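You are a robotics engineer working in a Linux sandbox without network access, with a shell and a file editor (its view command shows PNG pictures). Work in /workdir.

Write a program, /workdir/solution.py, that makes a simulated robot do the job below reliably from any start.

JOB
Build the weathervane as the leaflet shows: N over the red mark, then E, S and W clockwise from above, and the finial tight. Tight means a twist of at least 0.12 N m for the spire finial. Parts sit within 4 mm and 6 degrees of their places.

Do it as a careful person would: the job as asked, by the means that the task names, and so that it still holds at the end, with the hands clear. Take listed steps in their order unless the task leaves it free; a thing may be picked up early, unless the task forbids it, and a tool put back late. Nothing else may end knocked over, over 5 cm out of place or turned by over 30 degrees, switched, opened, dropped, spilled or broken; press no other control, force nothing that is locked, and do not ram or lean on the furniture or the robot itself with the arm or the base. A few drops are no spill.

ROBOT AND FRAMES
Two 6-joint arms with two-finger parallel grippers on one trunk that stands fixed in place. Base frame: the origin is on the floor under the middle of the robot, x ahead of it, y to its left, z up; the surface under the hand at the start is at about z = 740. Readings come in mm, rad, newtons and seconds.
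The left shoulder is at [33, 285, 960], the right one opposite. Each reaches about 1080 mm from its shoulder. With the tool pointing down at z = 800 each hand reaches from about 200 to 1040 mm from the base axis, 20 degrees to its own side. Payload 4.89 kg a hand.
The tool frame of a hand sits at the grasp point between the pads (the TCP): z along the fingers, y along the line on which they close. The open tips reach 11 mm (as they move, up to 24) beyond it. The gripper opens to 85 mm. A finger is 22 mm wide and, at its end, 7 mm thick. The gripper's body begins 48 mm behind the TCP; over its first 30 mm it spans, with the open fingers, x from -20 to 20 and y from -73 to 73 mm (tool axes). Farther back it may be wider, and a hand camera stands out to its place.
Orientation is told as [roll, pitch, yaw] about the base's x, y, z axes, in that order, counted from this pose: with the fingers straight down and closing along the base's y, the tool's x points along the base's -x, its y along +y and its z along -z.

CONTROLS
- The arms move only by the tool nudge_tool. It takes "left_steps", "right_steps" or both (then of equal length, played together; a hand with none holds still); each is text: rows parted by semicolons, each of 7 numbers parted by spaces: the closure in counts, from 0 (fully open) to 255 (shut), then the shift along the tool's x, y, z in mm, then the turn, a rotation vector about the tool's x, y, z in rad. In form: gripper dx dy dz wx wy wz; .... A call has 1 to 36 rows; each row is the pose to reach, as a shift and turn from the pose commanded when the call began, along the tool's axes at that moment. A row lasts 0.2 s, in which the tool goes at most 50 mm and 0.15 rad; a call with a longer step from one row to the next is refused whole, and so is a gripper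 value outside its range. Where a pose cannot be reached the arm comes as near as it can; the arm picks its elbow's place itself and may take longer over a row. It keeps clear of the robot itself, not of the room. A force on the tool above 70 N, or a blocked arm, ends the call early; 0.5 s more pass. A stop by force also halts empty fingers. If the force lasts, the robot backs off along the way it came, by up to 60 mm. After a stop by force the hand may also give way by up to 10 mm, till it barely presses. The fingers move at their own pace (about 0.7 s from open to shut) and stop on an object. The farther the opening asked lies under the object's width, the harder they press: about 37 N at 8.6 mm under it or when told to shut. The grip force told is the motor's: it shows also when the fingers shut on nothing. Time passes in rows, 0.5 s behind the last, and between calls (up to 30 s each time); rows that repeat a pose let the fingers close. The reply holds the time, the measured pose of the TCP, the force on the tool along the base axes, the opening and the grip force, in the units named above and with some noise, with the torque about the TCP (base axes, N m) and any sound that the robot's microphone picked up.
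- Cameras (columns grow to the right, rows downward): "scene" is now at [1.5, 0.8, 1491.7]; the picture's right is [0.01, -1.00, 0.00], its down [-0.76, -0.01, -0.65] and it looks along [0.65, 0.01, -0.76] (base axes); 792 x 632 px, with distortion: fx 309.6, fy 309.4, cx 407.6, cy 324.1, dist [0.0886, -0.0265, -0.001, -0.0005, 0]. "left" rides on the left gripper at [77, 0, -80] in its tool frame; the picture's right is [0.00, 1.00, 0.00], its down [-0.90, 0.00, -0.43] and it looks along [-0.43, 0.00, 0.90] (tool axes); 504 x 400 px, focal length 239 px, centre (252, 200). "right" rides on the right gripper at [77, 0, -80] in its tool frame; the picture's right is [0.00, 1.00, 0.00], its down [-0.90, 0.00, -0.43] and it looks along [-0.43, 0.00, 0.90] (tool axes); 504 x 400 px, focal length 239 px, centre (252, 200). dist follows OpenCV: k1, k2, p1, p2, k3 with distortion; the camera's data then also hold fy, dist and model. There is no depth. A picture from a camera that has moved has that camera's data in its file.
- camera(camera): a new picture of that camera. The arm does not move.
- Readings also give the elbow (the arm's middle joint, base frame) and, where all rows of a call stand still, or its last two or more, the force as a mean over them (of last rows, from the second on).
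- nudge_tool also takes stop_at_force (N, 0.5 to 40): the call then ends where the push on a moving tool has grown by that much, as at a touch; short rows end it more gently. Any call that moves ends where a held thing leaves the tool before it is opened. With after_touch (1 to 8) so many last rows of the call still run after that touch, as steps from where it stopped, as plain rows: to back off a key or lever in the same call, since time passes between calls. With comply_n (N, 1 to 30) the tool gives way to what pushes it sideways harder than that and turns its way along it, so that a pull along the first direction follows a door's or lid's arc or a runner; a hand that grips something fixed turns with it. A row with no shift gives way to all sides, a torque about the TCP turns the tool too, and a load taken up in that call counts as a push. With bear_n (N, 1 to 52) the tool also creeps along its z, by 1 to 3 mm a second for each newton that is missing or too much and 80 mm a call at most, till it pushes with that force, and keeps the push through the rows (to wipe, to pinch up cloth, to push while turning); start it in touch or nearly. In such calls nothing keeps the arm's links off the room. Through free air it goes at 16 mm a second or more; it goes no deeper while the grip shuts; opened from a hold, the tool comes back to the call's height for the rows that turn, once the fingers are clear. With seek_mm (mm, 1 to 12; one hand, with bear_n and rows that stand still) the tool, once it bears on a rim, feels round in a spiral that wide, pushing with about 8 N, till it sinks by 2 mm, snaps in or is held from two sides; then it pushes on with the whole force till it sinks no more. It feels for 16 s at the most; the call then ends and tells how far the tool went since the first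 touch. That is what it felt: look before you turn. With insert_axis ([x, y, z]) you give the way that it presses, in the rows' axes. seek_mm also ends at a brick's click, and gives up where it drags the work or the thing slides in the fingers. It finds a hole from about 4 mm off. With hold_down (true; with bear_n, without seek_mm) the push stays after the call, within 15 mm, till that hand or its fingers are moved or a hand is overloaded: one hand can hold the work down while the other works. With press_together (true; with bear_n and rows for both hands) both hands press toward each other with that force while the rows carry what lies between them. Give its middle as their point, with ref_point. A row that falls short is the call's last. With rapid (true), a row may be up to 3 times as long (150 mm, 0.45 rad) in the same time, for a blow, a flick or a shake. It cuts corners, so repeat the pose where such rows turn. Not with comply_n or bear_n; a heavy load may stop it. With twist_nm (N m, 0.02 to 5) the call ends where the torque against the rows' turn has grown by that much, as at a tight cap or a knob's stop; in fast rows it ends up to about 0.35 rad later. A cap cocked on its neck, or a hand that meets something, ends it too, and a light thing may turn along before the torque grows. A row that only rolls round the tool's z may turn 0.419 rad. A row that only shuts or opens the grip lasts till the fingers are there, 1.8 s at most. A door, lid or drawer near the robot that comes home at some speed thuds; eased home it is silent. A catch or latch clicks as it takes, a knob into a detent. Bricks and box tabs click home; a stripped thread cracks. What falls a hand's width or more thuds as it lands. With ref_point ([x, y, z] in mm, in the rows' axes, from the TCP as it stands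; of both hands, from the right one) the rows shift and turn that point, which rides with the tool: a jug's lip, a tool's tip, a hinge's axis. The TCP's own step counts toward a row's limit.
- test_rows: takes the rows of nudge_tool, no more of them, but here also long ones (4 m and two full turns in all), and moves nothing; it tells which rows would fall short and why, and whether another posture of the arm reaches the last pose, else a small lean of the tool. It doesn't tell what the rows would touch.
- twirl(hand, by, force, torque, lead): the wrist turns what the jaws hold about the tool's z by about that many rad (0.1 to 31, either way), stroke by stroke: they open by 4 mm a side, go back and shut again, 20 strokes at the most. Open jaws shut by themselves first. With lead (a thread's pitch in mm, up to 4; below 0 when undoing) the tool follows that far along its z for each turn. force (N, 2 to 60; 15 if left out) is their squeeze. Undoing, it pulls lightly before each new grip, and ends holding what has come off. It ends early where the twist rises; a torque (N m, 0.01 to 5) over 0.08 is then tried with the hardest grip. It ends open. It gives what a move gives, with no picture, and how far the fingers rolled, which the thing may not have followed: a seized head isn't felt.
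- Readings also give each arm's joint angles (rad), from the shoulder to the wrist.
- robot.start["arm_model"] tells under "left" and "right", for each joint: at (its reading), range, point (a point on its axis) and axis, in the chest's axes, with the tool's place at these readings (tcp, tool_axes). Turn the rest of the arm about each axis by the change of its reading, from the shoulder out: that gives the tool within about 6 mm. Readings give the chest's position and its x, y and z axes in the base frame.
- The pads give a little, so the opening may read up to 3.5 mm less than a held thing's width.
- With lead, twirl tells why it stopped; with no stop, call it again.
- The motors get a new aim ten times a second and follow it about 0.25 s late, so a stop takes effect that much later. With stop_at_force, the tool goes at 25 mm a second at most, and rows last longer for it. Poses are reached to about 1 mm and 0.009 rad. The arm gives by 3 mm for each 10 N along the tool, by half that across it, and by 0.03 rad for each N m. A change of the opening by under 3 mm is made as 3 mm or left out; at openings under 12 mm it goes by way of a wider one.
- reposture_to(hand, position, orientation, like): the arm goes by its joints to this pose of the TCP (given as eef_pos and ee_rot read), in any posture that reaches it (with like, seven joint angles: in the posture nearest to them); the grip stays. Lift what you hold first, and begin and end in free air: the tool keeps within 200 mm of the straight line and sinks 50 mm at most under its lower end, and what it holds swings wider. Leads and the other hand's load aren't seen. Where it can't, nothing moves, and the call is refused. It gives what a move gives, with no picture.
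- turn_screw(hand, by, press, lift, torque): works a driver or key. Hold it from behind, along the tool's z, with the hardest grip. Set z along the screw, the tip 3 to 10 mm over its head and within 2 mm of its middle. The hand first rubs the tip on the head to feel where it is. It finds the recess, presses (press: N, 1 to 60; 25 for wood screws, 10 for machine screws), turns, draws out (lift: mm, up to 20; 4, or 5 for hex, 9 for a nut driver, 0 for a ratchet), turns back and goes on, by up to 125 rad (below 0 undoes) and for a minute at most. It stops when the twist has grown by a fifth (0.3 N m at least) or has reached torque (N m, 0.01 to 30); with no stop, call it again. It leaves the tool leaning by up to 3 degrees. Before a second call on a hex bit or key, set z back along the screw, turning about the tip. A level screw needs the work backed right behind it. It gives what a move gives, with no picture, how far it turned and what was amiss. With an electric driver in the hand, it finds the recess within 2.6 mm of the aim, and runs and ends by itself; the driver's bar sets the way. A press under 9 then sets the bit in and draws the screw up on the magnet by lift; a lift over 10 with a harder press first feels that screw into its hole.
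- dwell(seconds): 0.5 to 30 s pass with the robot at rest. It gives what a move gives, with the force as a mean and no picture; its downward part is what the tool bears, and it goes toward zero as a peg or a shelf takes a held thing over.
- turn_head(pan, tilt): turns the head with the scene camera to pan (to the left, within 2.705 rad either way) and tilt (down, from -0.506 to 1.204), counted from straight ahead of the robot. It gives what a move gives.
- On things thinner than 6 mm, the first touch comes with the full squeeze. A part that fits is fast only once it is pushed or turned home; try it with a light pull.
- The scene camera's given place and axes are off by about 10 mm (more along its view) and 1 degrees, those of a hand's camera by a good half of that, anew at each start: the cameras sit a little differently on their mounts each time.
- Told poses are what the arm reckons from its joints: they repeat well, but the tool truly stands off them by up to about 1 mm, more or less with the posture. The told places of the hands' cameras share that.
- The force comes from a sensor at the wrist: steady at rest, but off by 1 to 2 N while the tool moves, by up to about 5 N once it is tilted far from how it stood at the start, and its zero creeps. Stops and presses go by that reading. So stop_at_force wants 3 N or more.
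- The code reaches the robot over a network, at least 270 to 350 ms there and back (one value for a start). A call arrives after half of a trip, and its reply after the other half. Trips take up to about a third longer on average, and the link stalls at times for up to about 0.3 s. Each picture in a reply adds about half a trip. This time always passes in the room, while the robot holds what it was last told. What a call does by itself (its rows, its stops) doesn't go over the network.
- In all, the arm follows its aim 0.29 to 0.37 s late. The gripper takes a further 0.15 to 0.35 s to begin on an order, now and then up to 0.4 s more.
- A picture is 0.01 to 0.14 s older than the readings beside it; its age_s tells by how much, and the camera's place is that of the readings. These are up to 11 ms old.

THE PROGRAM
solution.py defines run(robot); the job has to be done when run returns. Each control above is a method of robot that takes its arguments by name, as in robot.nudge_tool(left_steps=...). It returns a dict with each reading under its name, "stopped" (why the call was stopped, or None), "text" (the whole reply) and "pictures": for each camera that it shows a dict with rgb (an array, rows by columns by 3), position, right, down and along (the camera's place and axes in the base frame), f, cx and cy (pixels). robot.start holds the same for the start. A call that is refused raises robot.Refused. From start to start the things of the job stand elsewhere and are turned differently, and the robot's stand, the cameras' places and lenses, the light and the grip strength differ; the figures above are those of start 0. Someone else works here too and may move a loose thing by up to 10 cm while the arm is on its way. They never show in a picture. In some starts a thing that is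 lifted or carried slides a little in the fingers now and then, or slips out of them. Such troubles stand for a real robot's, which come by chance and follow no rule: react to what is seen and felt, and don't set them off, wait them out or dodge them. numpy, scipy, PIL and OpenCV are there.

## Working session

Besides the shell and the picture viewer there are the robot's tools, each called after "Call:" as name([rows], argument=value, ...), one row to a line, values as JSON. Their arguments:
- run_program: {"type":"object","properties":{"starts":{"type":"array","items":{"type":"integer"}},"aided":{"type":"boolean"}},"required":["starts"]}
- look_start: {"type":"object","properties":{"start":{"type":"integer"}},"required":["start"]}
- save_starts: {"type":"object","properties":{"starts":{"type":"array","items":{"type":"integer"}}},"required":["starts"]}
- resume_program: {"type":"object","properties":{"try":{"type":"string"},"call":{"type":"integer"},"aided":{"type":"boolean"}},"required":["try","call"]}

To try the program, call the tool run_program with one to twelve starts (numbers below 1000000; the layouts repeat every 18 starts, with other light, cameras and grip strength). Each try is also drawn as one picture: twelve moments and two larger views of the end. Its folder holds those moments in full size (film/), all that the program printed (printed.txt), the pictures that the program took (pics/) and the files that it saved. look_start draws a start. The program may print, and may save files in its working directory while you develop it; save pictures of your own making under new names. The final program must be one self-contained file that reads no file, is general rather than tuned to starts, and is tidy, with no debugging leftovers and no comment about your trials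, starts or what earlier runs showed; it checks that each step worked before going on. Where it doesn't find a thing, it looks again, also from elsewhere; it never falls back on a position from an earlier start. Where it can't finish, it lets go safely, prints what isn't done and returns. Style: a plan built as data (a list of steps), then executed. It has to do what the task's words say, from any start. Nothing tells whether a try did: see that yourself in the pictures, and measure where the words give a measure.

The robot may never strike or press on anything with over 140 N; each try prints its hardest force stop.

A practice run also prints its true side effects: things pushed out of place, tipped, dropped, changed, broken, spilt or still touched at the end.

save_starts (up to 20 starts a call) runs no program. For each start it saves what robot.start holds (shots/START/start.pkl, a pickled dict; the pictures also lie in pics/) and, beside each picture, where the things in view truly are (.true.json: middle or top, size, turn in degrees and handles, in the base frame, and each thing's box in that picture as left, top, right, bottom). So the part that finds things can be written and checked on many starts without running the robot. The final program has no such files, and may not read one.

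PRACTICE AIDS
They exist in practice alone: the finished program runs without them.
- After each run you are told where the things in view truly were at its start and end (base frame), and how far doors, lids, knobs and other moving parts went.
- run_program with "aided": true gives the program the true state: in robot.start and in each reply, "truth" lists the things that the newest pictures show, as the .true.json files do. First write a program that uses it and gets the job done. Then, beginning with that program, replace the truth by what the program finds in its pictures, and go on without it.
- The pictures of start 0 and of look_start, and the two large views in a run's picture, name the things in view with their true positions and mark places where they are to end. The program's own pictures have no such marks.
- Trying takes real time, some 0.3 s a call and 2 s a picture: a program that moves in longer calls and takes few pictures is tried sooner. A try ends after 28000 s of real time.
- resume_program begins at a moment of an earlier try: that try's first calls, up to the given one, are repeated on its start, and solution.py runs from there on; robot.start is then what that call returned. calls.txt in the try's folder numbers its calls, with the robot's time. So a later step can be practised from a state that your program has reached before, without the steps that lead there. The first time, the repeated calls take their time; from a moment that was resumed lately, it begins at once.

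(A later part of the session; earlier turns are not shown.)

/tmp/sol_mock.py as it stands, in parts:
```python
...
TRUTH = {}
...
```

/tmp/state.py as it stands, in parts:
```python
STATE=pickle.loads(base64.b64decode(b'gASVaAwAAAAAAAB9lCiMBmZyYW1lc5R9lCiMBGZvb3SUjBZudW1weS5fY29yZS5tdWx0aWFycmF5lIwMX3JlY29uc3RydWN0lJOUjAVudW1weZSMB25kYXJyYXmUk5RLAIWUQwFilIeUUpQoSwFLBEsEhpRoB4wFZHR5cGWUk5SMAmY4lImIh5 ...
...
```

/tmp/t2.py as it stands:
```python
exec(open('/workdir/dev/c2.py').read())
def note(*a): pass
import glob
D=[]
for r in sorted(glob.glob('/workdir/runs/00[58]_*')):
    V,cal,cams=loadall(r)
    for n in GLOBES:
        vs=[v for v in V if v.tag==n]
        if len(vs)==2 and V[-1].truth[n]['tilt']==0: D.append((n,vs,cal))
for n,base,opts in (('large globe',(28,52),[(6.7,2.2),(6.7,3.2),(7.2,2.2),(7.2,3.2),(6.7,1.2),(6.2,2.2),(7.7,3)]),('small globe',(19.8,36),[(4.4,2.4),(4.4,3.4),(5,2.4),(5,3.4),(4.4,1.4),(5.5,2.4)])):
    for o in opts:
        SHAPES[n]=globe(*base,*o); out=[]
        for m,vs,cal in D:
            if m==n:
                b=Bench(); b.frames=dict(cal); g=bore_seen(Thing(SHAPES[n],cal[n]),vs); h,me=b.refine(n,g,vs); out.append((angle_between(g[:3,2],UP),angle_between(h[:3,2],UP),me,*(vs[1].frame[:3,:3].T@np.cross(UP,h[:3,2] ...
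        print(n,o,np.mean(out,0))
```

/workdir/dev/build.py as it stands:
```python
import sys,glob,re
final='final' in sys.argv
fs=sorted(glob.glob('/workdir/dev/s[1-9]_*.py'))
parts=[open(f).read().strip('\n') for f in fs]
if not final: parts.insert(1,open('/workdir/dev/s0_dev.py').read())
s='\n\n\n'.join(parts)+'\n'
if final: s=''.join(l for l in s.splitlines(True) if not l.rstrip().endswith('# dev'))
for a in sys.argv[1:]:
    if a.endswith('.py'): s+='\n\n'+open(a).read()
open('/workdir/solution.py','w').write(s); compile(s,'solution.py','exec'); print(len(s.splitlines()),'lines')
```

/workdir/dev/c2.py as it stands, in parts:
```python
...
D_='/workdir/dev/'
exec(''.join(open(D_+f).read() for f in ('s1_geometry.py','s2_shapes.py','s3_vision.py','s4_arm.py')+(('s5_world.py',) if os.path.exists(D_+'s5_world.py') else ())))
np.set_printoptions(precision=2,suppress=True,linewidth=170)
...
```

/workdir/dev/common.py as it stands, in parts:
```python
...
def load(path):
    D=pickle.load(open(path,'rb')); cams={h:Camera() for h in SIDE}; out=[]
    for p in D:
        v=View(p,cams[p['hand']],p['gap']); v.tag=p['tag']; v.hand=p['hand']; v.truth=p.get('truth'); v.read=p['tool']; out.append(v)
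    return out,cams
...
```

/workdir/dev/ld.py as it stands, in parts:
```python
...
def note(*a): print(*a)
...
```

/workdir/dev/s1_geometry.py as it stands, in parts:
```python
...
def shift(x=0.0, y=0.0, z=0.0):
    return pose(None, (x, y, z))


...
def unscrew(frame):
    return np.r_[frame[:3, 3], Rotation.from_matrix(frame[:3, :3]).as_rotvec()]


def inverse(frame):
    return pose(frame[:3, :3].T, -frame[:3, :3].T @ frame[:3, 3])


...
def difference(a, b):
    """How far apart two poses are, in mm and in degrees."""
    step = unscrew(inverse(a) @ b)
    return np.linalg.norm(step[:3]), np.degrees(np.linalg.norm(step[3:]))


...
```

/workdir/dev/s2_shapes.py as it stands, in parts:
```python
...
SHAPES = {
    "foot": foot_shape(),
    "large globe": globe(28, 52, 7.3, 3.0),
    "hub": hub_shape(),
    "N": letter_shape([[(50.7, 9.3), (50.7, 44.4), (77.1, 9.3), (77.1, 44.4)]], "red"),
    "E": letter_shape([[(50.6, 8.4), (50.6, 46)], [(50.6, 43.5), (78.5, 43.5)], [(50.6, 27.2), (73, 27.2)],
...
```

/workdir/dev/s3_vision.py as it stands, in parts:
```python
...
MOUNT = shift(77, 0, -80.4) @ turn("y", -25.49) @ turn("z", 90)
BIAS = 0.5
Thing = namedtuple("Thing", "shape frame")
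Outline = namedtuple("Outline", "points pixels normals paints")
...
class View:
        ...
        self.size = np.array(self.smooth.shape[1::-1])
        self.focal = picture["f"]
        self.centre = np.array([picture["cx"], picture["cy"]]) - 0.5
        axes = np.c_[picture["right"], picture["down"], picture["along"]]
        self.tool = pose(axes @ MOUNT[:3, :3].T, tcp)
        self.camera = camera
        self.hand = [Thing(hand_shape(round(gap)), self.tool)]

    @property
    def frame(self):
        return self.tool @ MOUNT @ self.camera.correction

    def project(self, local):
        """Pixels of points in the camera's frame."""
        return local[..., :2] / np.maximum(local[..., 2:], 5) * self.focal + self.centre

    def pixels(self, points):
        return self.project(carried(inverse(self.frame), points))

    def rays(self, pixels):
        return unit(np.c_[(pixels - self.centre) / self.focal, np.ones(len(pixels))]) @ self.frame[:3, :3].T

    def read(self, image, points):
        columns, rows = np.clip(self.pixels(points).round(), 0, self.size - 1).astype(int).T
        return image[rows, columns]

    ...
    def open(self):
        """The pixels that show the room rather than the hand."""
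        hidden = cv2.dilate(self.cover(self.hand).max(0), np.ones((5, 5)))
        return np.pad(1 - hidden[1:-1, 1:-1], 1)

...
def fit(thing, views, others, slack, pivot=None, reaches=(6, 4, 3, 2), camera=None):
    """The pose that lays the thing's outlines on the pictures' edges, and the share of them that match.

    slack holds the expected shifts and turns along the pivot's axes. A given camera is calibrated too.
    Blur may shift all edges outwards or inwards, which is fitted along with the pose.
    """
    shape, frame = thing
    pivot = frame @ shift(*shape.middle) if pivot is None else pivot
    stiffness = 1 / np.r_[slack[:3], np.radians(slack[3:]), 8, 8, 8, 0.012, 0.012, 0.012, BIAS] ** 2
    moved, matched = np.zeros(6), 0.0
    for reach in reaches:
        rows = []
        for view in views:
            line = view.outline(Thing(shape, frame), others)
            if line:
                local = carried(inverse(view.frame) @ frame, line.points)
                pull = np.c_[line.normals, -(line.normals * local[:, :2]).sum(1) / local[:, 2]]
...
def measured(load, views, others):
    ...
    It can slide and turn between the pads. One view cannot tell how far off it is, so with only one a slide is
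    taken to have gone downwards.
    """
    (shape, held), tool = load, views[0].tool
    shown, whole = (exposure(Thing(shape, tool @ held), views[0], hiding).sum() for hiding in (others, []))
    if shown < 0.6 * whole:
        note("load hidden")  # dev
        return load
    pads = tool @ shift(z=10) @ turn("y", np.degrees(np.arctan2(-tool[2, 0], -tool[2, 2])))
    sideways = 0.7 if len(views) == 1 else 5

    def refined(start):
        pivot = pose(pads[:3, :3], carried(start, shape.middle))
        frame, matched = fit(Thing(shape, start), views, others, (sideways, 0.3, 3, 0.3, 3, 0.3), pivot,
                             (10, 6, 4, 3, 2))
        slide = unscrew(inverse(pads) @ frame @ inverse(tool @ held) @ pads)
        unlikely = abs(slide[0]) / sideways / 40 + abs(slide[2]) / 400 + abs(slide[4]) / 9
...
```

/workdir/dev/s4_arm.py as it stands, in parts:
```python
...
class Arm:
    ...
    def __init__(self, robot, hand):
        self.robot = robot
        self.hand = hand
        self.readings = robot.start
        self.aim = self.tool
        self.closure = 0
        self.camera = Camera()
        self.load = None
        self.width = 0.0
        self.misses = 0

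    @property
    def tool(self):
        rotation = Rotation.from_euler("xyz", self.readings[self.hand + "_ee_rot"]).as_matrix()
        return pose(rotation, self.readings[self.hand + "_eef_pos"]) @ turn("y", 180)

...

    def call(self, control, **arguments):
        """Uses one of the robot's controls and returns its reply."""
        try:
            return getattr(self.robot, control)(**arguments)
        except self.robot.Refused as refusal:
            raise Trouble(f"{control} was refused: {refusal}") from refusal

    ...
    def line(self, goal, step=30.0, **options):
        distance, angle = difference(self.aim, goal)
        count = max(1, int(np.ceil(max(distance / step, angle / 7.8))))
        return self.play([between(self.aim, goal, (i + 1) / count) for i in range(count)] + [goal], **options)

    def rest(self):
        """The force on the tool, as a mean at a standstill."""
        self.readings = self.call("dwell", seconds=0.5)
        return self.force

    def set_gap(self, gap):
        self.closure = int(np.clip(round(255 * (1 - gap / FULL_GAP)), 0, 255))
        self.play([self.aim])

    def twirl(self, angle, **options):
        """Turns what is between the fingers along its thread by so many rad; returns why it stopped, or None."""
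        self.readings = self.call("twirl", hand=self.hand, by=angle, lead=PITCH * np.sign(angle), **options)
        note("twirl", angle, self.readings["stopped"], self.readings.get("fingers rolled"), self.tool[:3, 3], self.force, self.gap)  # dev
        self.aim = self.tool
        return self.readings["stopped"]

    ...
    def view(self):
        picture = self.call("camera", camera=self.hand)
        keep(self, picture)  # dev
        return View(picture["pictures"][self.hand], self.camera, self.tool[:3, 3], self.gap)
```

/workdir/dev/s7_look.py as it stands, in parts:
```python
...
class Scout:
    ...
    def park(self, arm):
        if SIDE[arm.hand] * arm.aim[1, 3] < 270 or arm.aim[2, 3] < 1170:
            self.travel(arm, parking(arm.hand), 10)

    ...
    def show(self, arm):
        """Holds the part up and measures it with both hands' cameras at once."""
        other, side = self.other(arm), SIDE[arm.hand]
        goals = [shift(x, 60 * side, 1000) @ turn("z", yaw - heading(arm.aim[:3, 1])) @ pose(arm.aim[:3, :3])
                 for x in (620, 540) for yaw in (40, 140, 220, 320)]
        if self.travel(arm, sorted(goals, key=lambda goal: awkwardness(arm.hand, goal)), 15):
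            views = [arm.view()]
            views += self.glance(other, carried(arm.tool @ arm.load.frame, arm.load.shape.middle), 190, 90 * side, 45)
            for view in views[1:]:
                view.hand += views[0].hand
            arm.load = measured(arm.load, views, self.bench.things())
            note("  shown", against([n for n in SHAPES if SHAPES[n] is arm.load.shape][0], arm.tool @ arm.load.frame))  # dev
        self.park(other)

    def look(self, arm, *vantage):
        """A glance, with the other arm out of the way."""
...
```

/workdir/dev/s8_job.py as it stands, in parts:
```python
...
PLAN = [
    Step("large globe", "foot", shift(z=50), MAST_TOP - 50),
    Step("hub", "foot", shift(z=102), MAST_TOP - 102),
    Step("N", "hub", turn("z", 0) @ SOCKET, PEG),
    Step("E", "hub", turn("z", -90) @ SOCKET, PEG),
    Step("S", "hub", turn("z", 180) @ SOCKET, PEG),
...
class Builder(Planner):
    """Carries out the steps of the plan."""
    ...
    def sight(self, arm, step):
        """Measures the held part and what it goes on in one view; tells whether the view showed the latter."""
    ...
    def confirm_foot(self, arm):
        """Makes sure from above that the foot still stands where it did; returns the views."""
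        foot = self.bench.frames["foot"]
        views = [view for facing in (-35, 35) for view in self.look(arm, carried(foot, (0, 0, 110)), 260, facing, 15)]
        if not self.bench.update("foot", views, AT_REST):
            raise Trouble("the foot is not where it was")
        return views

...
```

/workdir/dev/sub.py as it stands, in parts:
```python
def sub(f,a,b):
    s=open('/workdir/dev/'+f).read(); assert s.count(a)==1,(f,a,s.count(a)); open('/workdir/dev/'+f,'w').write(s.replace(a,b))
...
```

```bash
cd /workdir/dev; sed -n 251,480p s8_job.py; cat x_torque.py; cat res.py; cat m2.sh
```

```text
    def grasp(self, arm, name, frame, grip):
        """Goes in and grips; backs out again if the fingers do not close on the part's width."""
        outside, inside = arm.aim, frame @ grip.tool
        if not arm.line(inside, stop_at_force=8) or difference(arm.tool, inside)[0] < 2.5:
            held = inverse(arm.tool) @ frame
            arm.set_gap(0)
            note("gap", arm.gap, unscrew(inverse(arm.aim) @ arm.tool) * [1, 1, 1, 57, 57, 57], arm.force)  # dev
            if -3.5 < arm.gap - grip.width < 2.5:
                arm.load, arm.width, arm.misses = Thing(SHAPES[name], held), arm.gap, 0
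                return
            arm.set_gap(opening(grip.width))
        arm.line(outside, stop_at_force=15)
        raise Trouble(f"the {name} could not be gripped")

    def hand_over(self, giver, handover):
        """Holds the part out, has the other hand grip it, and lets go."""
        taker = self.other(giver)
        self.park(taker)
        for _ in range(5):
            _, planned, grip = self.best_meeting(giver, self.obstacles(giver), handover, giver.grip)
            if planned is None:
                return
            if self.travel(giver, [planned @ giver.grip.tool]):
                self.view(giver)
                frame = giver.tool @ giver.load.frame
                note("HANDOVER", frame[:3, 3], against(handover.part, frame))  # dev
                if max(difference(planned, frame)) > 5:
                    continue
                if self.approach(taker, frame, grip):
                    break
            self.failed_meetings.append(planned)
        else:
            raise Trouble(f"the hands cannot meet to pass the {handover.part} on")
        self.grasp(taker, handover.part, frame, grip)
        self.active = taker
        giver.let_go()
        self.park(giver)
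        self.view(taker)

    def sight(self, arm, step):
        """Measures the held part and what it goes on in one view; tells whether the view showed the latter."""
        views = [self.view(arm)]
        if step.on and not self.bench.update("foot", views, AT_REST):
            return False
        if step.on == "hub":
            self.bench.enter("hub", self.bench.refine("hub", self.bench.frames["hub"], views, slack=ON_MAST)[0])
            note("hub", against("hub", self.bench.frames["hub"]))  # dev
        return True

    def confirm_foot(self, arm):
        """Makes sure from above that the foot still stands where it did; returns the views."""
        foot = self.bench.frames["foot"]
        views = [view for facing in (-35, 35) for view in self.look(arm, carried(foot, (0, 0, 110)), 260, facing, 15)]
        if not self.bench.update("foot", views, AT_REST):
            raise Trouble("the foot is not where it was")
        return views

    def put(self, arm, step, feeler):
        """Brings the held part over the step's place, a little aside if so told; lets go if it goes home."""
        name, hover, confirmed = step.part, hover_height(step), False

        def above(height):
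            return shift(z=height) @ self.seat(step) @ turned @ arm.grip.tool

        note("put", "direct" if any(step is s for s in PLAN) else "STOPOVER %s %.0f %.0f" % (step.place[:3, 3], heading(step.place[:3, 0]), angle_between(step.place[:3, 2], UP)), unscrew(feeler)[:2])  # dev
        self.park(self.other(arm))
        for _ in range(5):
            frame = self.fitting(arm, step)
            if frame is None:
                return
            turned = inverse(self.seat(step)) @ frame @ feeler
            planned = above(hover)
            if not self.travel(arm, [planned @ aside for aside in VANTAGES]):
                raise Trouble(f"there is no way to the place of the {name}")
            if not self.sight(arm, step) and not confirmed:
                confirmed = self.confirm_foot(arm)
            elif max(difference(planned, above(hover))) < 5:
                break
        else:
            raise Trouble(f"the {name} does not stay put in the fingers")
        top = above(hover)
        if (arm.line(top, stop_at_force=8) or arm.line(above(step.entry + 4), stop_at_force=8)
                or not self.lower(arm, above(0), step.entry - 1.1 if step.twist else 6)):
            note("MISS")  # dev
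            arm.misses += 1
            arm.line(shift(z=(top - arm.aim)[2, 3]) @ arm.aim, stop_at_force=25)
            return
        self.bench.enter(name, self.seat(step))
        if step.twist:
            self.tighten(arm, step)
        arm.let_go()

    def lower(self, arm, home, within):
        """Lowers the held part; tells whether it bears on something no higher than so much above its seat."""
        free, height = arm.rest(), np.inf
        for depth in (2.5, 4, 4, 4):
            stopped = arm.line(shift(z=-depth) @ home, 2, stop_at_force=11)
            before, height = height, (arm.tool - home)[2, 3]
            note("lower", bool(stopped), arm.force - free, (arm.tool - home)[:3, 3])  # dev
            if height < within and (stopped or (arm.rest() - free)[2] > 3):
                return True
            if before - height < 3:
                break
        return False

    def tighten(self, arm, step):
        """Screws the part down till the wrist feels the step's twist twice in a row."""
        arm.load, felt = None, 0
        for _ in range(8):
            stopped = arm.twirl(12, torque=step.twist)
            felt = felt + 1 if stopped and "torque asked for" in stopped else 0
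            if felt == 2 or (stopped and not felt):
                break
        self.tight = felt == 2

    def retighten(self, step, move):
        """Goes on screwing a part that is on its thread; takes it off again if it has jammed short of its seat."""
        arm, grip = move.arm, grips(step.part)[move.grip]
        frame, jammed, self.tight = move.frame, self.tight, False
        self.reach_for(step.part, move)
        self.grasp(arm, step.part, frame, grip)
        load, arm.load = arm.load, None
        for _ in range(4 * jammed):
            arm.twirl(-12)
            if arm.gap < grip.width + 2:
                arm.load = load
                return self.lift(arm, step.part, frame)
        self.tighten(arm, step)
        return arm.let_go()

    def deliver(self, arm, places):
        """Takes the held part to the first of the places that its grip allows."""
        if arm.misses in (1, 4):
            self.show(arm)
        place = next((place for place in places if self.fitting(arm, place) is not None), None)
        if place is None:
            raise Trouble("the part cannot be put down")
        if isinstance(place, Handover):
            self.hand_over(arm, place)
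        else:
            self.put(arm, place, FEELERS[arm.misses % len(FEELERS)])

    def advance(self, step):
        """Takes the next action for a part that is not in a hand; tells whether it is seen to be fitted instead."""
        views = self.identify(step)
        if self.seated(step, 2 if step.twist else 3) and (self.tight or not step.twist):
            return True
        frame = self.bench.frames[step.part]
        if step.twist and self.seated(step, step.entry):
            move = self.best_move(step, pointed(frame, UP))
            if not move:
                raise Trouble(f"there is no grip to turn the {step.part}")
            self.retighten(step, move)
            return False
        move = self.next_move(step)
        if move:
            self.take(step.part, move, views)
        else:
            self.carry_out(self.clearing(step))
        return False

    def carry_out(self, step):
        """Goes on from whatever state the part is in till it is seen in its place."""
        troubles = 0
        for _ in range(40):
            try:
                if self.in_doubt:
                    self.take_stock()
                arm = self.active
                if arm.load:
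                    places = islice(self.places(step), int(arm.misses >= len(FEELERS)), None)
                    self.deliver(arm, chain(places, self.last_resorts(arm, step.part)))
                elif self.advance(step):
                    if step.on:
                        self.bench.enter(step.part, self.seat(step))
                        self.bench.mounted.append(step.part)
                    return
            except Trouble as trouble:
                print(f"Fitting the {step.part}: {trouble}")
                note("TROUBLE", trouble)  # dev
                self.in_doubt, troubles = True, troubles + 1
                if troubles > 7:
                    break
        self.lay_down(step.part)
        raise Trouble(f"the {step.part} could not be fitted")

    def lay_down(self, name):
        """Sets the part down on the table if it is still in a hand."""
        arm = self.active
        for _ in range(3):
            if arm.load:
                with suppress(Trouble):
                    self.deliver(arm, chain(self.table_places(name), self.last_resorts(arm, name)))

    def review(self):
        """Looks at the finished build from two sides; returns the steps of letters that are no longer in place."""
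        views = self.confirm_foot(self.active)
        doubtful = [step for step in PLAN if step.part in LETTERS
                    and not (self.bench.update(step.part, views) and self.seated(step))]
        for step in doubtful:
            self.bench.mounted.remove(step.part)
        return doubtful

    def withdraw(self):
        """Takes both hands away from the work."""
        for arm in sorted(self.arms, key=lambda arm: arm is not self.active):
            with suppress(Trouble):
                self.park(arm)


def run(robot):
    builder = Builder(robot)
    try:
        builder.survey()
        for step in PLAN:
            builder.carry_out(step)
        for step in builder.review():
            builder.carry_out(step)
        print("The weathervane is built and its finial is tight.")
    except Trouble as trouble:
        left = [step.part for step in PLAN if step.part not in builder.bench.mounted]
        print(f"Stopped because {trouble}. Not fitted: {', '.join(left) or 'nothing'}.")
    finally:
        builder.withdraw()
_tighten=Builder.tighten
def tighten(self,arm,step):
    _tighten(self,arm,step)
    if not self.tight: return
    def tz():
        arm.rest(); return float(np.array(arm.readings[arm.hand+'_ft_torque'])@arm.tool[:3,2])
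    t0=tz(); arm.set_gap(0); note('probe gap',arm.gap,'torque0',t0,'shut',tz()-t0); base=arm.aim; T0=arm.tool
    for k in range(1,26):
        rows='255 0 0 0 0 0 0.006'
        arm.readings=arm.call('nudge_tool',**{arm.hand+'_steps':rows+';'+rows+';'+rows}); t=float(np.array(arm.readings[arm.hand+'_ft_torque'])@arm.tool[:3,2])-t0
        note('probe',k,'roll deg',np.degrees(unscrew(inverse(T0)@arm.tool)[5]),'torque x100',100*t)
        if abs(t)>0.33: break
    arm.aim=arm.tool
Builder.tighten=tighten
"""python res.py RUN CALL [extra.py]: builds solution.py so that it resumes after a camera call of that run"""
import sys,glob,pickle,base64,subprocess
r=glob.glob(f'/workdir/runs/{sys.argv[1]}*')[0]; call=int(sys.argv[2]); S=[]; f=open(r+'/shots.pkl','rb')
try:
    while 1: S.append(pickle.load(f))
except EOFError: pass
n=sum(1 for l in open(r+'/calls.txt') if 'camera' in l and int(l.split()[0])<=call)
allc=sum(1 for l in open(r+'/calls.txt') if 'camera' in l); n-=allc-len(S)
last={p['hand']:p for p in S}; p=S[min(n,len(S)-1)] if len(sys.argv)>4 else S[n-1]
st=dict(frames=p['frames'],table=p.get('table',[[250,-660],[1070,656.]]),mounted=p.get('mounted',[]),cams={h:(last[h]['correction'],last[h]['tone']) for h in last},load=p['load'],hand=p['hand'])
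open('/tmp/state.py','w').write(f'''STATE=pickle.loads(base64.b64decode({base64.b64encode(pickle.dumps(st))!r}))
def restore(self,*a):
    self.bench.frames=dict(STATE['frames']); self.bench.table=np.array(STATE['table']); self.bench.mounted=list(STATE['mounted']); self.floor=TABLE
    for a in self.arms:
        if a.hand in STATE['cams']: a.camera.correction,a.camera.tone=STATE['cams'][a.hand]
        a.closure=255 if a.readings[a.hand+'_grip_force']>5 else int(np.clip(round(255*(1-a.gap/85)),0,255))
    self.bench.last_seen={{n:carried(f,SHAPES[n].middle) for n,f in self.bench.frames.items()}}
    self.active=[a for a in self.arms if a.hand==STATE['hand']][0]
    if STATE['load'] is not None:
        self.active.load=Thing(SHAPES[[s.part for s in PLAN if s.part not in self.bench.frames][0]],STATE['load']); self.active.width=self.active.gap
    SKIP.extend(STATE['mounted'])
SKIP=[]
_co=Builder.carry_out
def carry_out(self,step):
    if step.part in SKIP: SKIP.remove(step.part)
    else: _co(self,step)
Builder.carry_out=carry_out
Builder.survey=restore
''')
print(r,'shot',n-1,st['mounted']); subprocess.run(['python','/workdir/dev/build.py','/tmp/state.py']+sys.argv[3:4])
#!/bin/bash
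# m2.sh L1 L2 ...: mock runs, two at a time
cd /workdir/dev; printf '%s\n' "$@" | OMP_NUM_THREADS=1 OPENBLAS_NUM_THREADS=1 xargs -P2 -I{} sh -c 'python mock.py {} $HOOK > /tmp/o{}.txt 2>&1'
for l in "$@"; do tail -n 4 /tmp/o$l.txt; done
```

```bash
cd /workdir; ls runs; grep -E "load|held|slid|move|put|MISS|LOST|lower" runs/020_start24/log.txt | cut -c1-150 | head -130
```

```text
002_start5
003_start5
004_start5
005_start0
005_start6
006_start6
007_start6
008_start19
008_start20
008_start25
008_start27
008_start30
008_start31
008_start34
008_start35
009_start5
010_start5
011_start5
012_start5
013_start5
014_start5
015_start3
015_start5
016_start5
017_start1
017_start5
018_start1
019_start1
020_start24
020_start7
[24] move large globe left 8.89 4 slant 44
[26] load 0.78 [ 0.1 -0.2 -0.3  0.   0.1 -0. ]
[26] put direct [0. 0.]
[27] load 0.78 [-0.  -0.   0.   0.  -0.1 -0. ]
[27] lower False [0.1 0.9 5.2] [-0.2  0.5  0.6]
[31] move hub left 20.41 8 slant 35
[33] load 0.57 [ 0.  -0.1 -0.9 -0.  -0.3  0. ]
[33] put direct [0. 0.]
[34] load 0.66 [-0.  -0.  -0.1 -0.  -0.2  0. ]
[34] lower False [-4.3  0.6  7.9] [-0.6  0.3  0.8]
[38] move N right 30.67 1 slant 12
[40] load 0.71 [-0.   0.5 -0.2  0.1 -1.5 -0.2]
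[40] put direct [0. 0.]
[41] load 0.79 [-0.1  0.1  0.1  0.  -0.1  0.1]
[41] lower False [-0.8  0.   7.4] [ 0.2 -0.2  1.5]
[45] move E right 33.44 1 slant 12
[47] load 0.73 [-0.8 -0.4  0.  -0.1 -0.1  0.3]
[47] put direct [0. 0.]
[48] load 0.89 [-0.3 -0.   0.3 -0.  -0.3 -0. ]
[48] lower False [-1.5  0.6  5.7] [-0.5  0.5  0.5]
[52] move S left 42.04 0 slant 0
[54] load 0.67 [ 0.  -0.2  0.3 -0.1 -0.2  0. ]
[54] put direct [0. 0.]
[54] left LOST 0.00 [ 628.8 -126.4  950.1] stopped in row 10 (left hand): the held thing left the tool; the commanded pose is now the measured one
[82] move S right 48.85 14 slant 90
[84] load 0.72 [-0.   0.4 -0.3  0.1 -1.9 -0.2]
[85] load 0.82 [-0.2  0.   0.7  0.1 -0.9 -0.2]
[86] load 0.58 [-0.2 -0.3  0.4 -0.  -0.1  0.1]
[86] put direct [0. 0.]
[87] load 0.67 [ 0.3 -0.1  0.5 -0.   1.3  0. ]
[87] lower False [-3.7 -2.4  7.1] [-0.2 -0.2  1.6]
[91] move W right 36.75 0 slant 0
[93] load 0.71 [-0.4  0.1 -0.1  0.  -0.2  0.1]
[93] put direct [0. 0.]
[94] load 0.85 [-0.2  0.2  0.2  0.1 -0.2  0. ]
[94] lower False [-0.4 -0.5  7.3] [-0.3 -0.1  1.8]
[98] move small globe left 29.94 2 slant 30
[100] load 0.79 [-0.5 -0.1  0.3  0.   1.3 -0. ]
[100] put direct [0. 0.]
[101] load 0.78 [-0.1 -0.  -0.  -0.   0.4  0. ]
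[101] lower False [-0.1 -3.2  6.3] [ 0.4 -0.4  0.2]
[105] move ring left 22.36 1 slant 20
[107] load 0.60 [-0.6 -0.1  0.2  0.   1.3 -0. ]
[107] put direct [0. 0.]
[108] load 0.36 [-0.2 -0.1  0.   0.   0.6 -0. ]
[108] lower False [-0.5  0.2  5.1] [-0.3  0.2  0.5]
[112] move arrow left 27.89 17 slant 15
[114] load 0.74 [ 1.4 -0.1 -0.7 -0.   2.1 -0.1]
[114] put direct [0. 0.]
[115] load 0.73 [ 0.7  0.1 -0.4  0.   0.8 -0. ]
[115] lower False [-3.3 -3.7  5.1] [-0.5 -1.2  0.9]
[119] move finial left 45.10 0 slant 0
[121] load 0.90 [-0.1 -0.4 -0.8 -0.1  0.4 -0. ]
[121] put direct [0. 0.]
[122] load 0.92 [ 0.2 -0.1 -0.3 -0.  -0.2  0. ]
[122] lower True [-0.2  0.8  0.8] [ 0.1 -0.4  7.1]
```

```bash
cd /workdir/dev; cat mock.py; cat t2.py
```

```text
"""Kinematic stand-in for the robot: python mock.py LAYOUT"""
import sys,os,json,time
L=int(sys.argv[1]); os.makedirs(f'/tmp/m{L}',exist_ok=True); os.chdir(f'/tmp/m{L}')
for f in ('log.txt','shots.pkl'):
    if os.path.exists(f): os.remove(f)
exec(open(os.environ.get('SOL','/workdir/solution.py')).read())
import glob
TT={}
for f in glob.glob(f'/workdir/shots/{L}/pics/*.true.json'):
    j=json.load(open(f)); TT.update({t['name']:t for t in (j if isinstance(j,list) else j['things'])})
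TT.setdefault('weathervane leaflet',dict(centre=[1096,-311,873],yaw=-104,tilt=0))
if 'letter board' not in TT:
    ls=[TT[NAMES[n]] for n in LETTERS]; c=np.mean([t['centre'] for t in ls],0); TT['letter board']=dict(centre=c-turn('z',ls[0]['yaw'])[:3,0]*3.7,yaw=ls[0]['yaw'],tilt=0)
def truepose(n,t):
    if n in FLAT: return shift(*t['centre'][:2],740)@turn('z',t['yaw'])
    P=SHAPES[n].points; c=(P.min(0)+P.max(0))/2
    f=shift(*t['centre'])@turn('z',t['yaw'])
    if n=='hub' and t['tilt']>3:
        b=truepose('globe board',TT['globe board']); loc=carried(inverse(b),t['centre']); d=np.array([np.sign(loc[0]),0,0]) if abs(loc[0])/102>abs(loc[1])/125 else np.array([0,np.sign(loc[1]),0]); a=np.radians(t['tilt'])
        f=pointed(f,UP*np.cos(a)+b[:3,:3]@d*np.sin(a))
    elif n!='arrow': f=f@turn('y',t['tilt'])
    return f@shift(*-c)
def rgb(u,v,l): return np.array([130,125,105])*np.exp([l+u,l,l-v])
COLS=dict(wood=rgb(.13,.17,-.2),copper=rgb(.38,.26,-.55),brass=rgb(.13,.5,-.4),green=rgb(-.52,.05,-.4),red=rgb(1.1,0,-.9),dark=rgb(0,-.08,-1.1),white=rgb(0,-.06,.3),steel=rgb(-.06,-.1,-.45),paper=rgb(0,-.08,.3),hole=rgb(0,0,-2))
class Refused(Exception): pass
class Mock:
    Refused=Refused
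    def __init__(s):
        s.start=pickle.load(open(f'/workdir/shots/{L}/start.pkl','rb')); s.r=dict(s.start); s.calls=0; s.pics=0; s.rows=0
        s.T={h:pose(Rotation.from_euler('xyz',s.r[h+'_ee_rot']).as_matrix(),s.r[h+'_eef_pos'])@turn('y',180) for h in SIDE}; s.gap={h:85. for h in SIDE}; s.held={}
        s.P={n:truepose(n,TT[k]) for n,k in NAMES.items() if k in TT}; s.hook=None
        if len(s.P)<14: print('missing',set(NAMES)-set(s.P))
        c=np.array([t['centre'] for t in TT.values()]); s.left=max(540,c[:,1].max()+130); s.back=max(1040,TT['weathervane leaflet']['centre'][0]+130)
    def reply(s,stopped=None):
        s.calls+=1
        for h in SIDE: s.r.update({h+'_eef_pos':s.T[h][:3,3].copy(),h+'_ee_rot':Rotation.from_matrix((s.T[h]@turn('y',180))[:3,:3]).as_euler('xyz'),h+'_finger_gap':s.gap[h],h+'_wrist_force':[0,0,0],h+'_ft_torque':[0,0,0],h+'_grip_force':37*(h in s.held)})
        return dict(s.r,stopped=stopped,text=str(stopped))
    def dwell(s,**k): return s.reply()
    def twirl(s,hand,**k):
        n=s.held.pop(hand,(None,))[0]; s.gap[hand]=31; s.P['finial'][2,3]=950.4; return s.reply('the twist at the wrist rose to the torque asked for')
    def nudge_tool(s,left_steps=None,right_steps=None,**k):
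        h='left' if left_steps else 'right'; T0=s.T[h]; rows=[np.array(r.split(),float) for r in (left_steps or right_steps).split(';')]; s.rows+=len(rows)
        for r in rows:
            T=T0@screw(r[1:]); d,a=difference(T,s.T[h]); assert d<=50.01 and a<=8.6,(d,a)
            if not arm_skeleton(h,T): note('MOCK reach',h,T[:3,3])
            g=85*(1-r[0]/255); g0=s.gap[h]
            if h in s.held and g>s.gap[h]: del s.held[h]
            if h not in s.held:
                s.gap[h]=g
                if g<1:
                    for n,f in s.P.items():
                        if n in FLAT: continue
                        q=carried(inverse(T)@f,SHAPES[n].surface); q=q[(abs(q[:,0])<12)&(abs(q[:,1])<g0/2+1)&(q[:,2]>-15)&(q[:,2]<26)]
                        if len(q): s.held[h]=(n,inverse(T)@f); s.gap[h]=np.ptp(q[:,1])
            s.T[h]=T
            if h in s.held:
                n,f=s.held[h]; s.P[n]=T@f
                st=[p for p in PLAN if p.part==n][0]; seat=s.P['foot']@shift(z=102*(st.on=='hub'))@st.place@shift(z=7*(n=='finial')); d=min(((s.P[n]-q)[:3]@np.r_[SHAPES[n].middle,1] for q in ([s.P['foot']@shift(z=102)@p.place for p in PLAN[2:6]] if n in LETTERS else [seat])),key=lambda d:np.hypot(*d[:2]))
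                if np.hypot(*d[:2])>5: d=np.array([0,0,carried(s.P[n],SHAPES[n].points)[:,2].min()-739.5])
                if d[2]<0: s.T[h]=shift(z=-d[2])@T; s.P[n]=s.T[h]@f; return s.reply('touch')
            if s.hook: s.hook(s,h)
        return s.reply()
    def camera(s,camera):
        s.pics+=1; F=s.T[camera]@MOUNT; p=dict(rgb=np.zeros((400,504,3)),position=F[:3,3],right=F[:3,0],down=F[:3,1],along=F[:3,2],f=238.7,cx=252,cy=200)
        c=Camera(); c.correction=screw(np.array([2,-3,5,.005,-.004,.003])); v=View(p,c,s.T[camera][:3,3],s.gap[camera]); px=np.stack(np.meshgrid(np.arange(504),np.arange(400)),2); rays=v.rays(px.reshape(-1,2)).reshape(400,504,3); eye=v.frame[:3,3]
        g=eye+rays*((740-eye[2])/np.minimum(rays[...,2:],-1e-3)); on=(g[...,0]<s.back)&(g[...,0]>s.back-850)&(g[...,1]<s.left)&(g[...,1]>s.left-1300)
        im=np.where(on[...,None],rgb(0,0,0),rgb(-.03,-.1,-.3)); Z=np.full((400,504),np.inf)
        hand=Shape([Solid(c,'dark') for c in box_corners(hand_boxes(s.gap[camera])[[6,7,8,11,12,13]])])
        for sh,f in [(SHAPES[n],f) for n,f in s.P.items()]+[(hand,s.T[camera])]:
            e=carried(inverse(f),eye)
            for so in sh.solids:
                l=carried(inverse(v.frame)@f,so.points)
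                if l[:,2].max()<10: continue
                m=np.zeros((400,504),np.uint8); cv2.fillConvexPoly(m,cv2.convexHull(v.project(l).round().astype(np.int32)),1); m=cv2.dilate(m,np.ones((3,3)))>0
                if not m.any(): continue
                rr=rays[m]@f[:3,:3]; d=so.entry(e,rr); ok=d<Z[m]
                if not ok.any(): continue
                q=e+rr[ok]*d[ok,None]; col=np.tile(COLS[so.paint],(len(q),1))
                if so.paint=='paper': col[(q[:,0]%40<3)|(q[:,2]%40<3)]*=0.5
                i,j=np.nonzero(m); Z[i[ok],j[ok]]=d[ok]; im[i[ok],j[ok]]=col
        p['rgb']=cv2.GaussianBlur(im,(0,0),.7).clip(0,255).astype(np.uint8); cv2.imwrite('%03d.png'%(s.pics-1),p['rgb'][::-1,::-1,::-1])
        tr=[]
        for n,f in s.P.items():
            P=SHAPES[n].points; tr.append(dict(name=NAMES[n],centre=carried(f,(P.min(0)+P.max(0))/2),yaw=heading(f[:3,0]),tilt=angle_between(f[:3,2],UP)))
        return dict(pictures={camera:p},truth=tr)
m=Mock(); t=time.time()
if len(sys.argv)>2: exec(open(sys.argv[2]).read())
run(m); print(L,'calls',m.calls,'rows',m.rows,'pics',m.pics,'%.0fs'%(time.time()-t),'off',[round(float(np.linalg.norm((m.P[p.part]-m.P[p.on]@p.place if p.on=='foot' else m.P[p.part]-m.P['foot']@shift(z=102)@p.place)[:3]@np.r_[SHAPES[p.part].middle,1])),1) for p in PLAN])
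exec(open('c2.py').read())
note=lambda *a: None
for run in ('018_start1','020_start7','020_start24'):
  S=shots(run); prev=None
  for i in range(len(S)-1):
    v=S[i]; ld=v.p['load']; first=ld is not None and prev is None; prev=ld
    if not first: continue
    name=[n for n in SHAPES if n not in v.frames][0]; sh=SHAPES[name]
    oth=[Thing(SHAPES[n],f) for n,f in v.frames.items()]; out='%s %3d %-12s'%(run[-2:],i,name)
    for BIAS in (0.001,0.5):
        new=measured(Thing(sh,ld),[v],oth).frame; d=carried(new,sh.middle)-carried(ld,sh.middle)
        out+='  | %5.1f %5.1f %5.1f  rot %5.1f'%(*d,np.degrees(unscrew(new@inverse(ld))[4]))
    print(out)
```

```bash
cd /workdir/dev; cp -r . /tmp/bak_ctx 2>/dev/null; mkdir -p bak4; cp s*.py bak4/; cat sub.py; python - <<'E'
exec(open('sub.py').read())
sub('s3_vision.py','BIAS = 0.5\n','')
sub('s3_vision.py','0.012, 0.012, 0.012, BIAS]','0.012, 0.012, 0.012, 0.5]')
sub('s3_vision.py','pads = tool @ shift(z=10) @ turn','pads = tool @ PADS @ turn')
sub('s3_vision.py','Thing = namedtuple("Thing"','PADS = shift(z=10)\nThing = namedtuple("Thing"')
sub('s4_arm.py','''        self.width = 0.0
        self.misses = 0
''','''        self.sure = np.eye(4)
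        self.width = 0.0
        self.misses = 0
''')
sub('s4_arm.py','''    def call(self, control, **arguments):''','''    @property
    def slid(self):
        """Whether the held part seems to have moved between the pads since its place there was last sure."""
        distance, angle = difference(inverse(self.sure) @ PADS, inverse(self.load.frame) @ PADS)
        return distance > 2.5 or angle > 4.5

    def call(self, control, **arguments):''')
sub('s7_look.py','''        self.park(other)

    def look''','''        arm.sure = arm.load.frame
        self.park(other)

    def look''')
sub('s8_job.py','''                arm.load, arm.width, arm.misses = Thing(SHAPES[name], held), arm.gap, 0
''','''                arm.load, arm.sure, arm.width, arm.misses = Thing(SHAPES[name], held), held, arm.gap, 0
''')
sub('s8_job.py','''        if arm.misses in (1, 4):''','''        if arm.slid or arm.misses in (1, 4):''')
sub('s8_job.py','''            if not self.sight(arm, step) and not confirmed:
                confirmed = self.confirm_foot(arm)
''','''            seen = self.sight(arm, step)
            if arm.slid:
                return
            if not seen and not confirmed:
                confirmed = self.confirm_foot(arm)
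''')
sub('s8_job.py','''                if max(difference(planned, frame)) > 5:
                    continue
''','''                if giver.slid:
                    return
                if max(difference(planned, frame)) > 5:
                    continue
''')
sub('res.py',"self.active.width=self.active.gap","self.active.width=self.active.gap; self.active.sure=STATE['load']")
E
python build.py; grep -n "HANDOVER" -A8 s8_job.py | head -30
```

```text
def sub(f,a,b):
    s=open('/workdir/dev/'+f).read(); assert s.count(a)==1,(f,a,s.count(a)); open('/workdir/dev/'+f,'w').write(s.replace(a,b))
def cut(f,a,b,new):
    s=open('/workdir/dev/'+f).read(); i=s.index(a); j=s.index(b,i) if b else len(s); open('/workdir/dev/'+f,'w').write(s[:i]+new+s[j:])
1978 lines
277:                note("HANDOVER", frame[:3, 3], against(handover.part, frame))  # dev
278-                if giver.slid:
279-                    return
280-                if max(difference(planned, frame)) > 5:
281-                    continue
282-                if self.approach(taker, frame, grip):
283-                    break
284-            self.failed_meetings.append(planned)
285-        else:
```

```bash
cd /workdir/dev; grep -E "twirl|probe" ../runs/020_start24/log.txt | cut -c1-200; grep -E "twirl|probe" ../runs/020_start7/log.txt | cut -c1-200; grep -n camera ../runs/020_start24/calls.txt | sed -n 18,28p; sed -n 1,30p ../runs/020_start24/log.txt | cut -c1-160
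```

```text
[122] twirl 12 None 12.01 [828.6  -1.5 980.5] [0.9 0.  0.3] 34.50
[122] twirl 12 None 12.01 [829.5  -1.8 979.8] [ 0.7 -0.6  0.5] 34.50
[122] twirl 12 None 12.01 [828.7  -1.9 978.8] [ 1.1 -0.4  0.6] 34.50
[122] twirl 12 the twist at the wrist rose to the torque asked for 1.55 [828.7  -1.7 979. ] [ 0.8 -0.1  0.5] 34.00
[122] twirl 12 the twist at the wrist rose to the torque asked for 0.24 [828.7  -1.9 979.1] [ 0.7 -0.1  0.3] 35.20
[122] probe gap 22.80 torque0 -0.00 shut 0.03
[122] probe 1 roll deg 0.17 torque x100 -13.96
[122] probe 2 roll deg 0.29 torque x100 -9.00
[122] probe 3 roll deg 0.52 torque x100 -13.97
[122] probe 4 roll deg 0.80 torque x100 -16.96
[122] probe 5 roll deg 1.49 torque x100 -18.01
[122] probe 6 roll deg 1.55 torque x100 -10.03
[122] probe 7 roll deg 2.01 torque x100 -14.98
[122] probe 8 roll deg 2.18 torque x100 -16.02
[122] probe 9 roll deg 2.41 torque x100 -17.02
[122] probe 10 roll deg 3.10 torque x100 -18.04
[122] probe 11 roll deg 3.33 torque x100 -20.94
[122] probe 12 roll deg 3.62 torque x100 -20.05
[122] probe 13 roll deg 3.90 torque x100 -22.03
[122] probe 14 roll deg 4.59 torque x100 -20.09
[122] probe 15 roll deg 4.59 torque x100 -19.04
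[122] probe 16 roll deg 4.87 torque x100 -20.04
[122] probe 17 roll deg 5.28 torque x100 -17.14
[122] probe 18 roll deg 5.56 torque x100 -20.06
[122] probe 19 roll deg 6.31 torque x100 -18.08
[122] probe 20 roll deg 6.48 torque x100 -20.10
[122] probe 21 roll deg 6.71 torque x100 -16.09
[122] probe 22 roll deg 6.88 torque x100 -18.06
[122] probe 23 roll deg 7.57 torque x100 -16.10
[122] probe 24 roll deg 7.68 torque x100 -14.00
[122] probe 25 roll deg 7.91 torque x100 -19.00
[186] twirl 12 None 12.01 [845.3 -99.  980.3] [ 0.1  0.  -0.4] 34.50
[186] twirl 12 None 12.01 [846.1 -98.2 977.9] [-0.6  0.4  0.5] 34.50
[186] twirl 12 None 12.01 [846.  -98.4 975.9] [-0.9 -0.4  0. ] 34.50
[186] twirl 12 the twist at the wrist rose to the torque asked for 1.43 [846.  -98.6 975.9] [-0.6  0.7 -0.5] 34.50
[186] twirl 12 the twist at the wrist rose to the torque asked for 0.00 [845.9 -98.6 975.9] [-0.7  0.5  0.1] 34.50
[186] probe gap 22.00 torque0 -0.01 shut -0.03
[186] probe 1 roll deg 0.00 torque x100 -6.03
[186] probe 2 roll deg 0.00 torque x100 -26.04
[186] probe 3 roll deg 0.52 torque x100 -28.03
[186] probe 4 roll deg 0.74 torque x100 -25.08
[186] probe 5 roll deg 1.20 torque x100 -30.02
[186] probe 6 roll deg 1.32 torque x100 -25.16
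[186] probe 7 roll deg 1.83 torque x100 -30.01
[186] probe 8 roll deg 2.35 torque x100 -32.09
[186] probe 9 roll deg 2.41 torque x100 -24.11
[186] probe 10 roll deg 2.81 torque x100 -33.20
39:39 69.2 s camera
42:42 103.3 s camera
44:44 107.6 s camera
46:46 110.8 s camera
48:48 114.0 s camera
50:50 118.2 s camera
53:53 125.4 s camera
56:56 134.0 s camera
59:59 141.6 s camera
63:63 151.0 s camera
65:65 155.6 s camera
[5] find ['foot'] [0.4] ['foot d[-7.1 -7.9 -0.2] tilt 0/0 yaw -0.0']
[5] find ['leaflet'] [0.5] ['leaflet d[-1.3  8.9 -0.5] tilt 0/0 yaw -0.4']
[5] table [ 272. -696. 1122.  588.]
[11] calibrate right 6 0.93 [-5.6 -3.4 10.2 -0.5 -0.4 -0.4] foot d[-0.3 -0.2 -0.2] tilt 0/0 yaw 0.2
[17] calibrate left 6 0.89 [ 1.5  4.2  0.1 -0.3  0.6 -0.2] foot d[-0.1 -1.3 -0.3] tilt 0/0 yaw 0.2
[17] find ['leaflet'] [0.5] ['leaflet d[ 1.4 -0.4 -0.3] tilt 0/0 yaw -0.1']
[17] find ['globe board'] [0.8] ['globe board d[-0.8 -0.4 -7. ] tilt 0/0 yaw 0.0']
[17] find ['letter board'] [0.8] ['letter board d[-0.9 -0.8 -0. ] tilt 0/0 yaw -0.5']
[17] find ['arrow'] [0.6] ['arrow d[-0.6 -0.7 -0.9] tilt 2/2 yaw 0.1']
[17] find ['N', 'E', 'S', 'W'] [0.6 0.7 0.7 0.6] ['E d[-0.3 -0.4  1.5] tilt 2/2 yaw 0.0', 'S d[-1.1 -0.   1.7] tilt 2/2 yaw -0.1', 'W d[-1.  -0.2  0.8] tilt 2/2
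[17] find ['hub'] [0.8] ['hub d[-0.6 -0.1  1.7] tilt 0/0 yaw -0.5']
[17] find ['large globe'] [0.8] ['large globe d[ 0.6  0.3 -0.9] tilt 53/52 yaw 0.0']
[17] find ['small globe'] [0.8] ['small globe d[-0.6 -0.4  0.7] tilt 1/0 yaw 0.0']
[17] find ['finial'] [0.9] ['finial d[-0.7 -0.   1.5] tilt 1/0 yaw 0.0']
[17] find ['ring'] [0.7] ['ring d[-0.4 -1.2  0.6] tilt 2/0 yaw 0.0']
[19] update 2 0.84 [2.6 1.7] large globe d[ 0.  -1.2  0.6] tilt 53/52 yaw 0.0
[19] bore 0.43 0.62
[20] bore 0.43 0.62
[21] bore 0.43 0.62
[22] bore 0.43 0.62
[23] bore 0.88 0.61
[24] bore 1.67 0.99
[24] update 7 0.87 [1.  2.5] large globe d[-0.  -1.2  0.3] tilt 52/52 yaw 0.0
[24] move large globe left 8.89 4 slant 44
[25] before 0.92 [0.5 1.3]
[25] final [0.3 0.7] large globe d[-0.  -1.2  0.3] tilt 52/52 yaw 0.0
[25] gap 55.70 [ 0.1 -0.1 -0.4  0.3 -0.   0.1] [ 0.1 -0.8  0.4]
[26] load 0.78 [ 0.1 -0.2 -0.3  0.   0.1 -0. ]
[26] put direct [0. 0.]
[27] load 0.78 [-0.  -0.   0.   0.  -0.1 -0. ]
```

```bash
cd /workdir/dev; cat > x_t2.py <<'E'
PLAN[:]=PLAN[-1:]
_tighten=Builder.tighten
def tighten(self,arm,step):
    def tz():
        arm.rest(); return float(np.array(arm.readings[arm.hand+'_ft_torque'])@arm.tool[:3,2])
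    def state(tag):
        arm.view(); note(tag,'finial',{k:v for k,v in TRUTH['spire finial'].items() if k in ('centre','yaw','tilt')},'foot',TRUTH['weathervane foot']['centre'],TRUTH['weathervane foot']['yaw'])
    state('start'); note(TRUTH['spire finial'])
    _tighten(self,arm,step); note(arm.readings['text']); state('tight 0.2')
    def probe():
        t0=np.mean([tz() for _ in range(3)]); arm.set_gap(0); note('probe gap',arm.gap,'torque0',t0,'shut',tz()-t0); T0=arm.tool
        for k in range(1,9):
            rows='255 0 0 0 0 0 0.02'
            arm.readings=arm.call('nudge_tool',**{arm.hand+'_steps':rows+';'+rows+';'+rows}); t=tz()-t0; arm.aim=arm.tool
            note('probe',k,'roll deg',np.degrees(unscrew(inverse(T0)@arm.tool)[5]),'torque x100',100*t)
            if k%4==0: state('  probing')
        arm.set_gap(34); arm.line(T0); state('probed')
    probe()
    for tq in (0.3,0.3,0.45):
        arm.twirl(3,torque=tq); note(arm.readings['text'][-400:]); state('tight %.2f'%tq)
    probe()
    for k in range(4):
        arm.twirl(-12); note(arm.readings['text'][-400:]); state('undo')
        if arm.gap<25: break
    raise SystemExit
Builder.tighten=tighten
E
python res.py 020_start24 42 x_t2.py
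```

```text
2026 lines
/workdir/runs/020_start24 shot 18 []
```

Call:
resume_program(try="020_start24", call=42, aided=true)

```text
start 24: the program ran to its end; ended at 733 s after 104 calls; force stops 0; side effects: none; picture: runs/021_start24/film.png
truly, at the start (base frame, mm): weathervane foot middle [829.0, -1.0, 850.0], turned -110.0 degrees; large globe middle [890.0, 278.0, 767.0], turned -123.0 degrees; compass hub middle [577.0, 34.0, 753.0], turned -128.0 degrees; small globe middle [749.0, 167.0, 776.0], turned -175.0 degrees; nylon bearing ring middle [722.0, 231.0, 774.0], turned -93.0 degrees; wind arrow middle [808.0, 237.0, 793.0], turned -93.0 degrees; north arm middle [735.0, -301.0, 789.0], turned -80.0 degrees; east arm middle [566.0, -202.0, 789.0], turned -80.0 degrees; south arm middle [588.0, -326.0, 789.0], turned -80.0 degrees; west arm middle [715.0, -179.0, 789.0], turned -80.0 degrees; spire finial middle [487.0, 82.0, 762.0], turned 12.0 degrees; globe board middle [712.0, 224.0, 766.0], turned -93.0 degrees; letter board middle [650.0, -247.0, 758.0], turned -80.0 degrees; weathervane leaflet middle [947.0, -422.0, 873.0], turned -90.0 degrees
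truly, at the end (base frame, mm): weathervane foot middle [829.0, -1.0, 850.0], turned -110.0 degrees; large globe middle [890.0, 278.0, 767.0], turned -123.0 degrees; compass hub middle [577.0, 34.0, 753.0], turned -128.0 degrees; small globe middle [749.0, 167.0, 776.0], turned -175.0 degrees; nylon bearing ring middle [722.0, 231.0, 774.0], turned -93.0 degrees; wind arrow middle [808.0, 237.0, 793.0], turned -93.0 degrees; north arm middle [735.0, -301.0, 789.0], turned -80.0 degrees; east arm middle [566.0, -202.0, 789.0], turned -80.0 degrees; south arm middle [588.0, -326.0, 789.0], turned -80.0 degrees; west arm middle [715.0, -179.0, 789.0], turned -80.0 degrees; spire finial middle [829.0, -1.0, 978.0], turned 98.0 degrees; globe board middle [712.0, 224.0, 766.0], turned -93.0 degrees; letter board middle [650.0, -247.0, 758.0], turned -80.0 degrees
```

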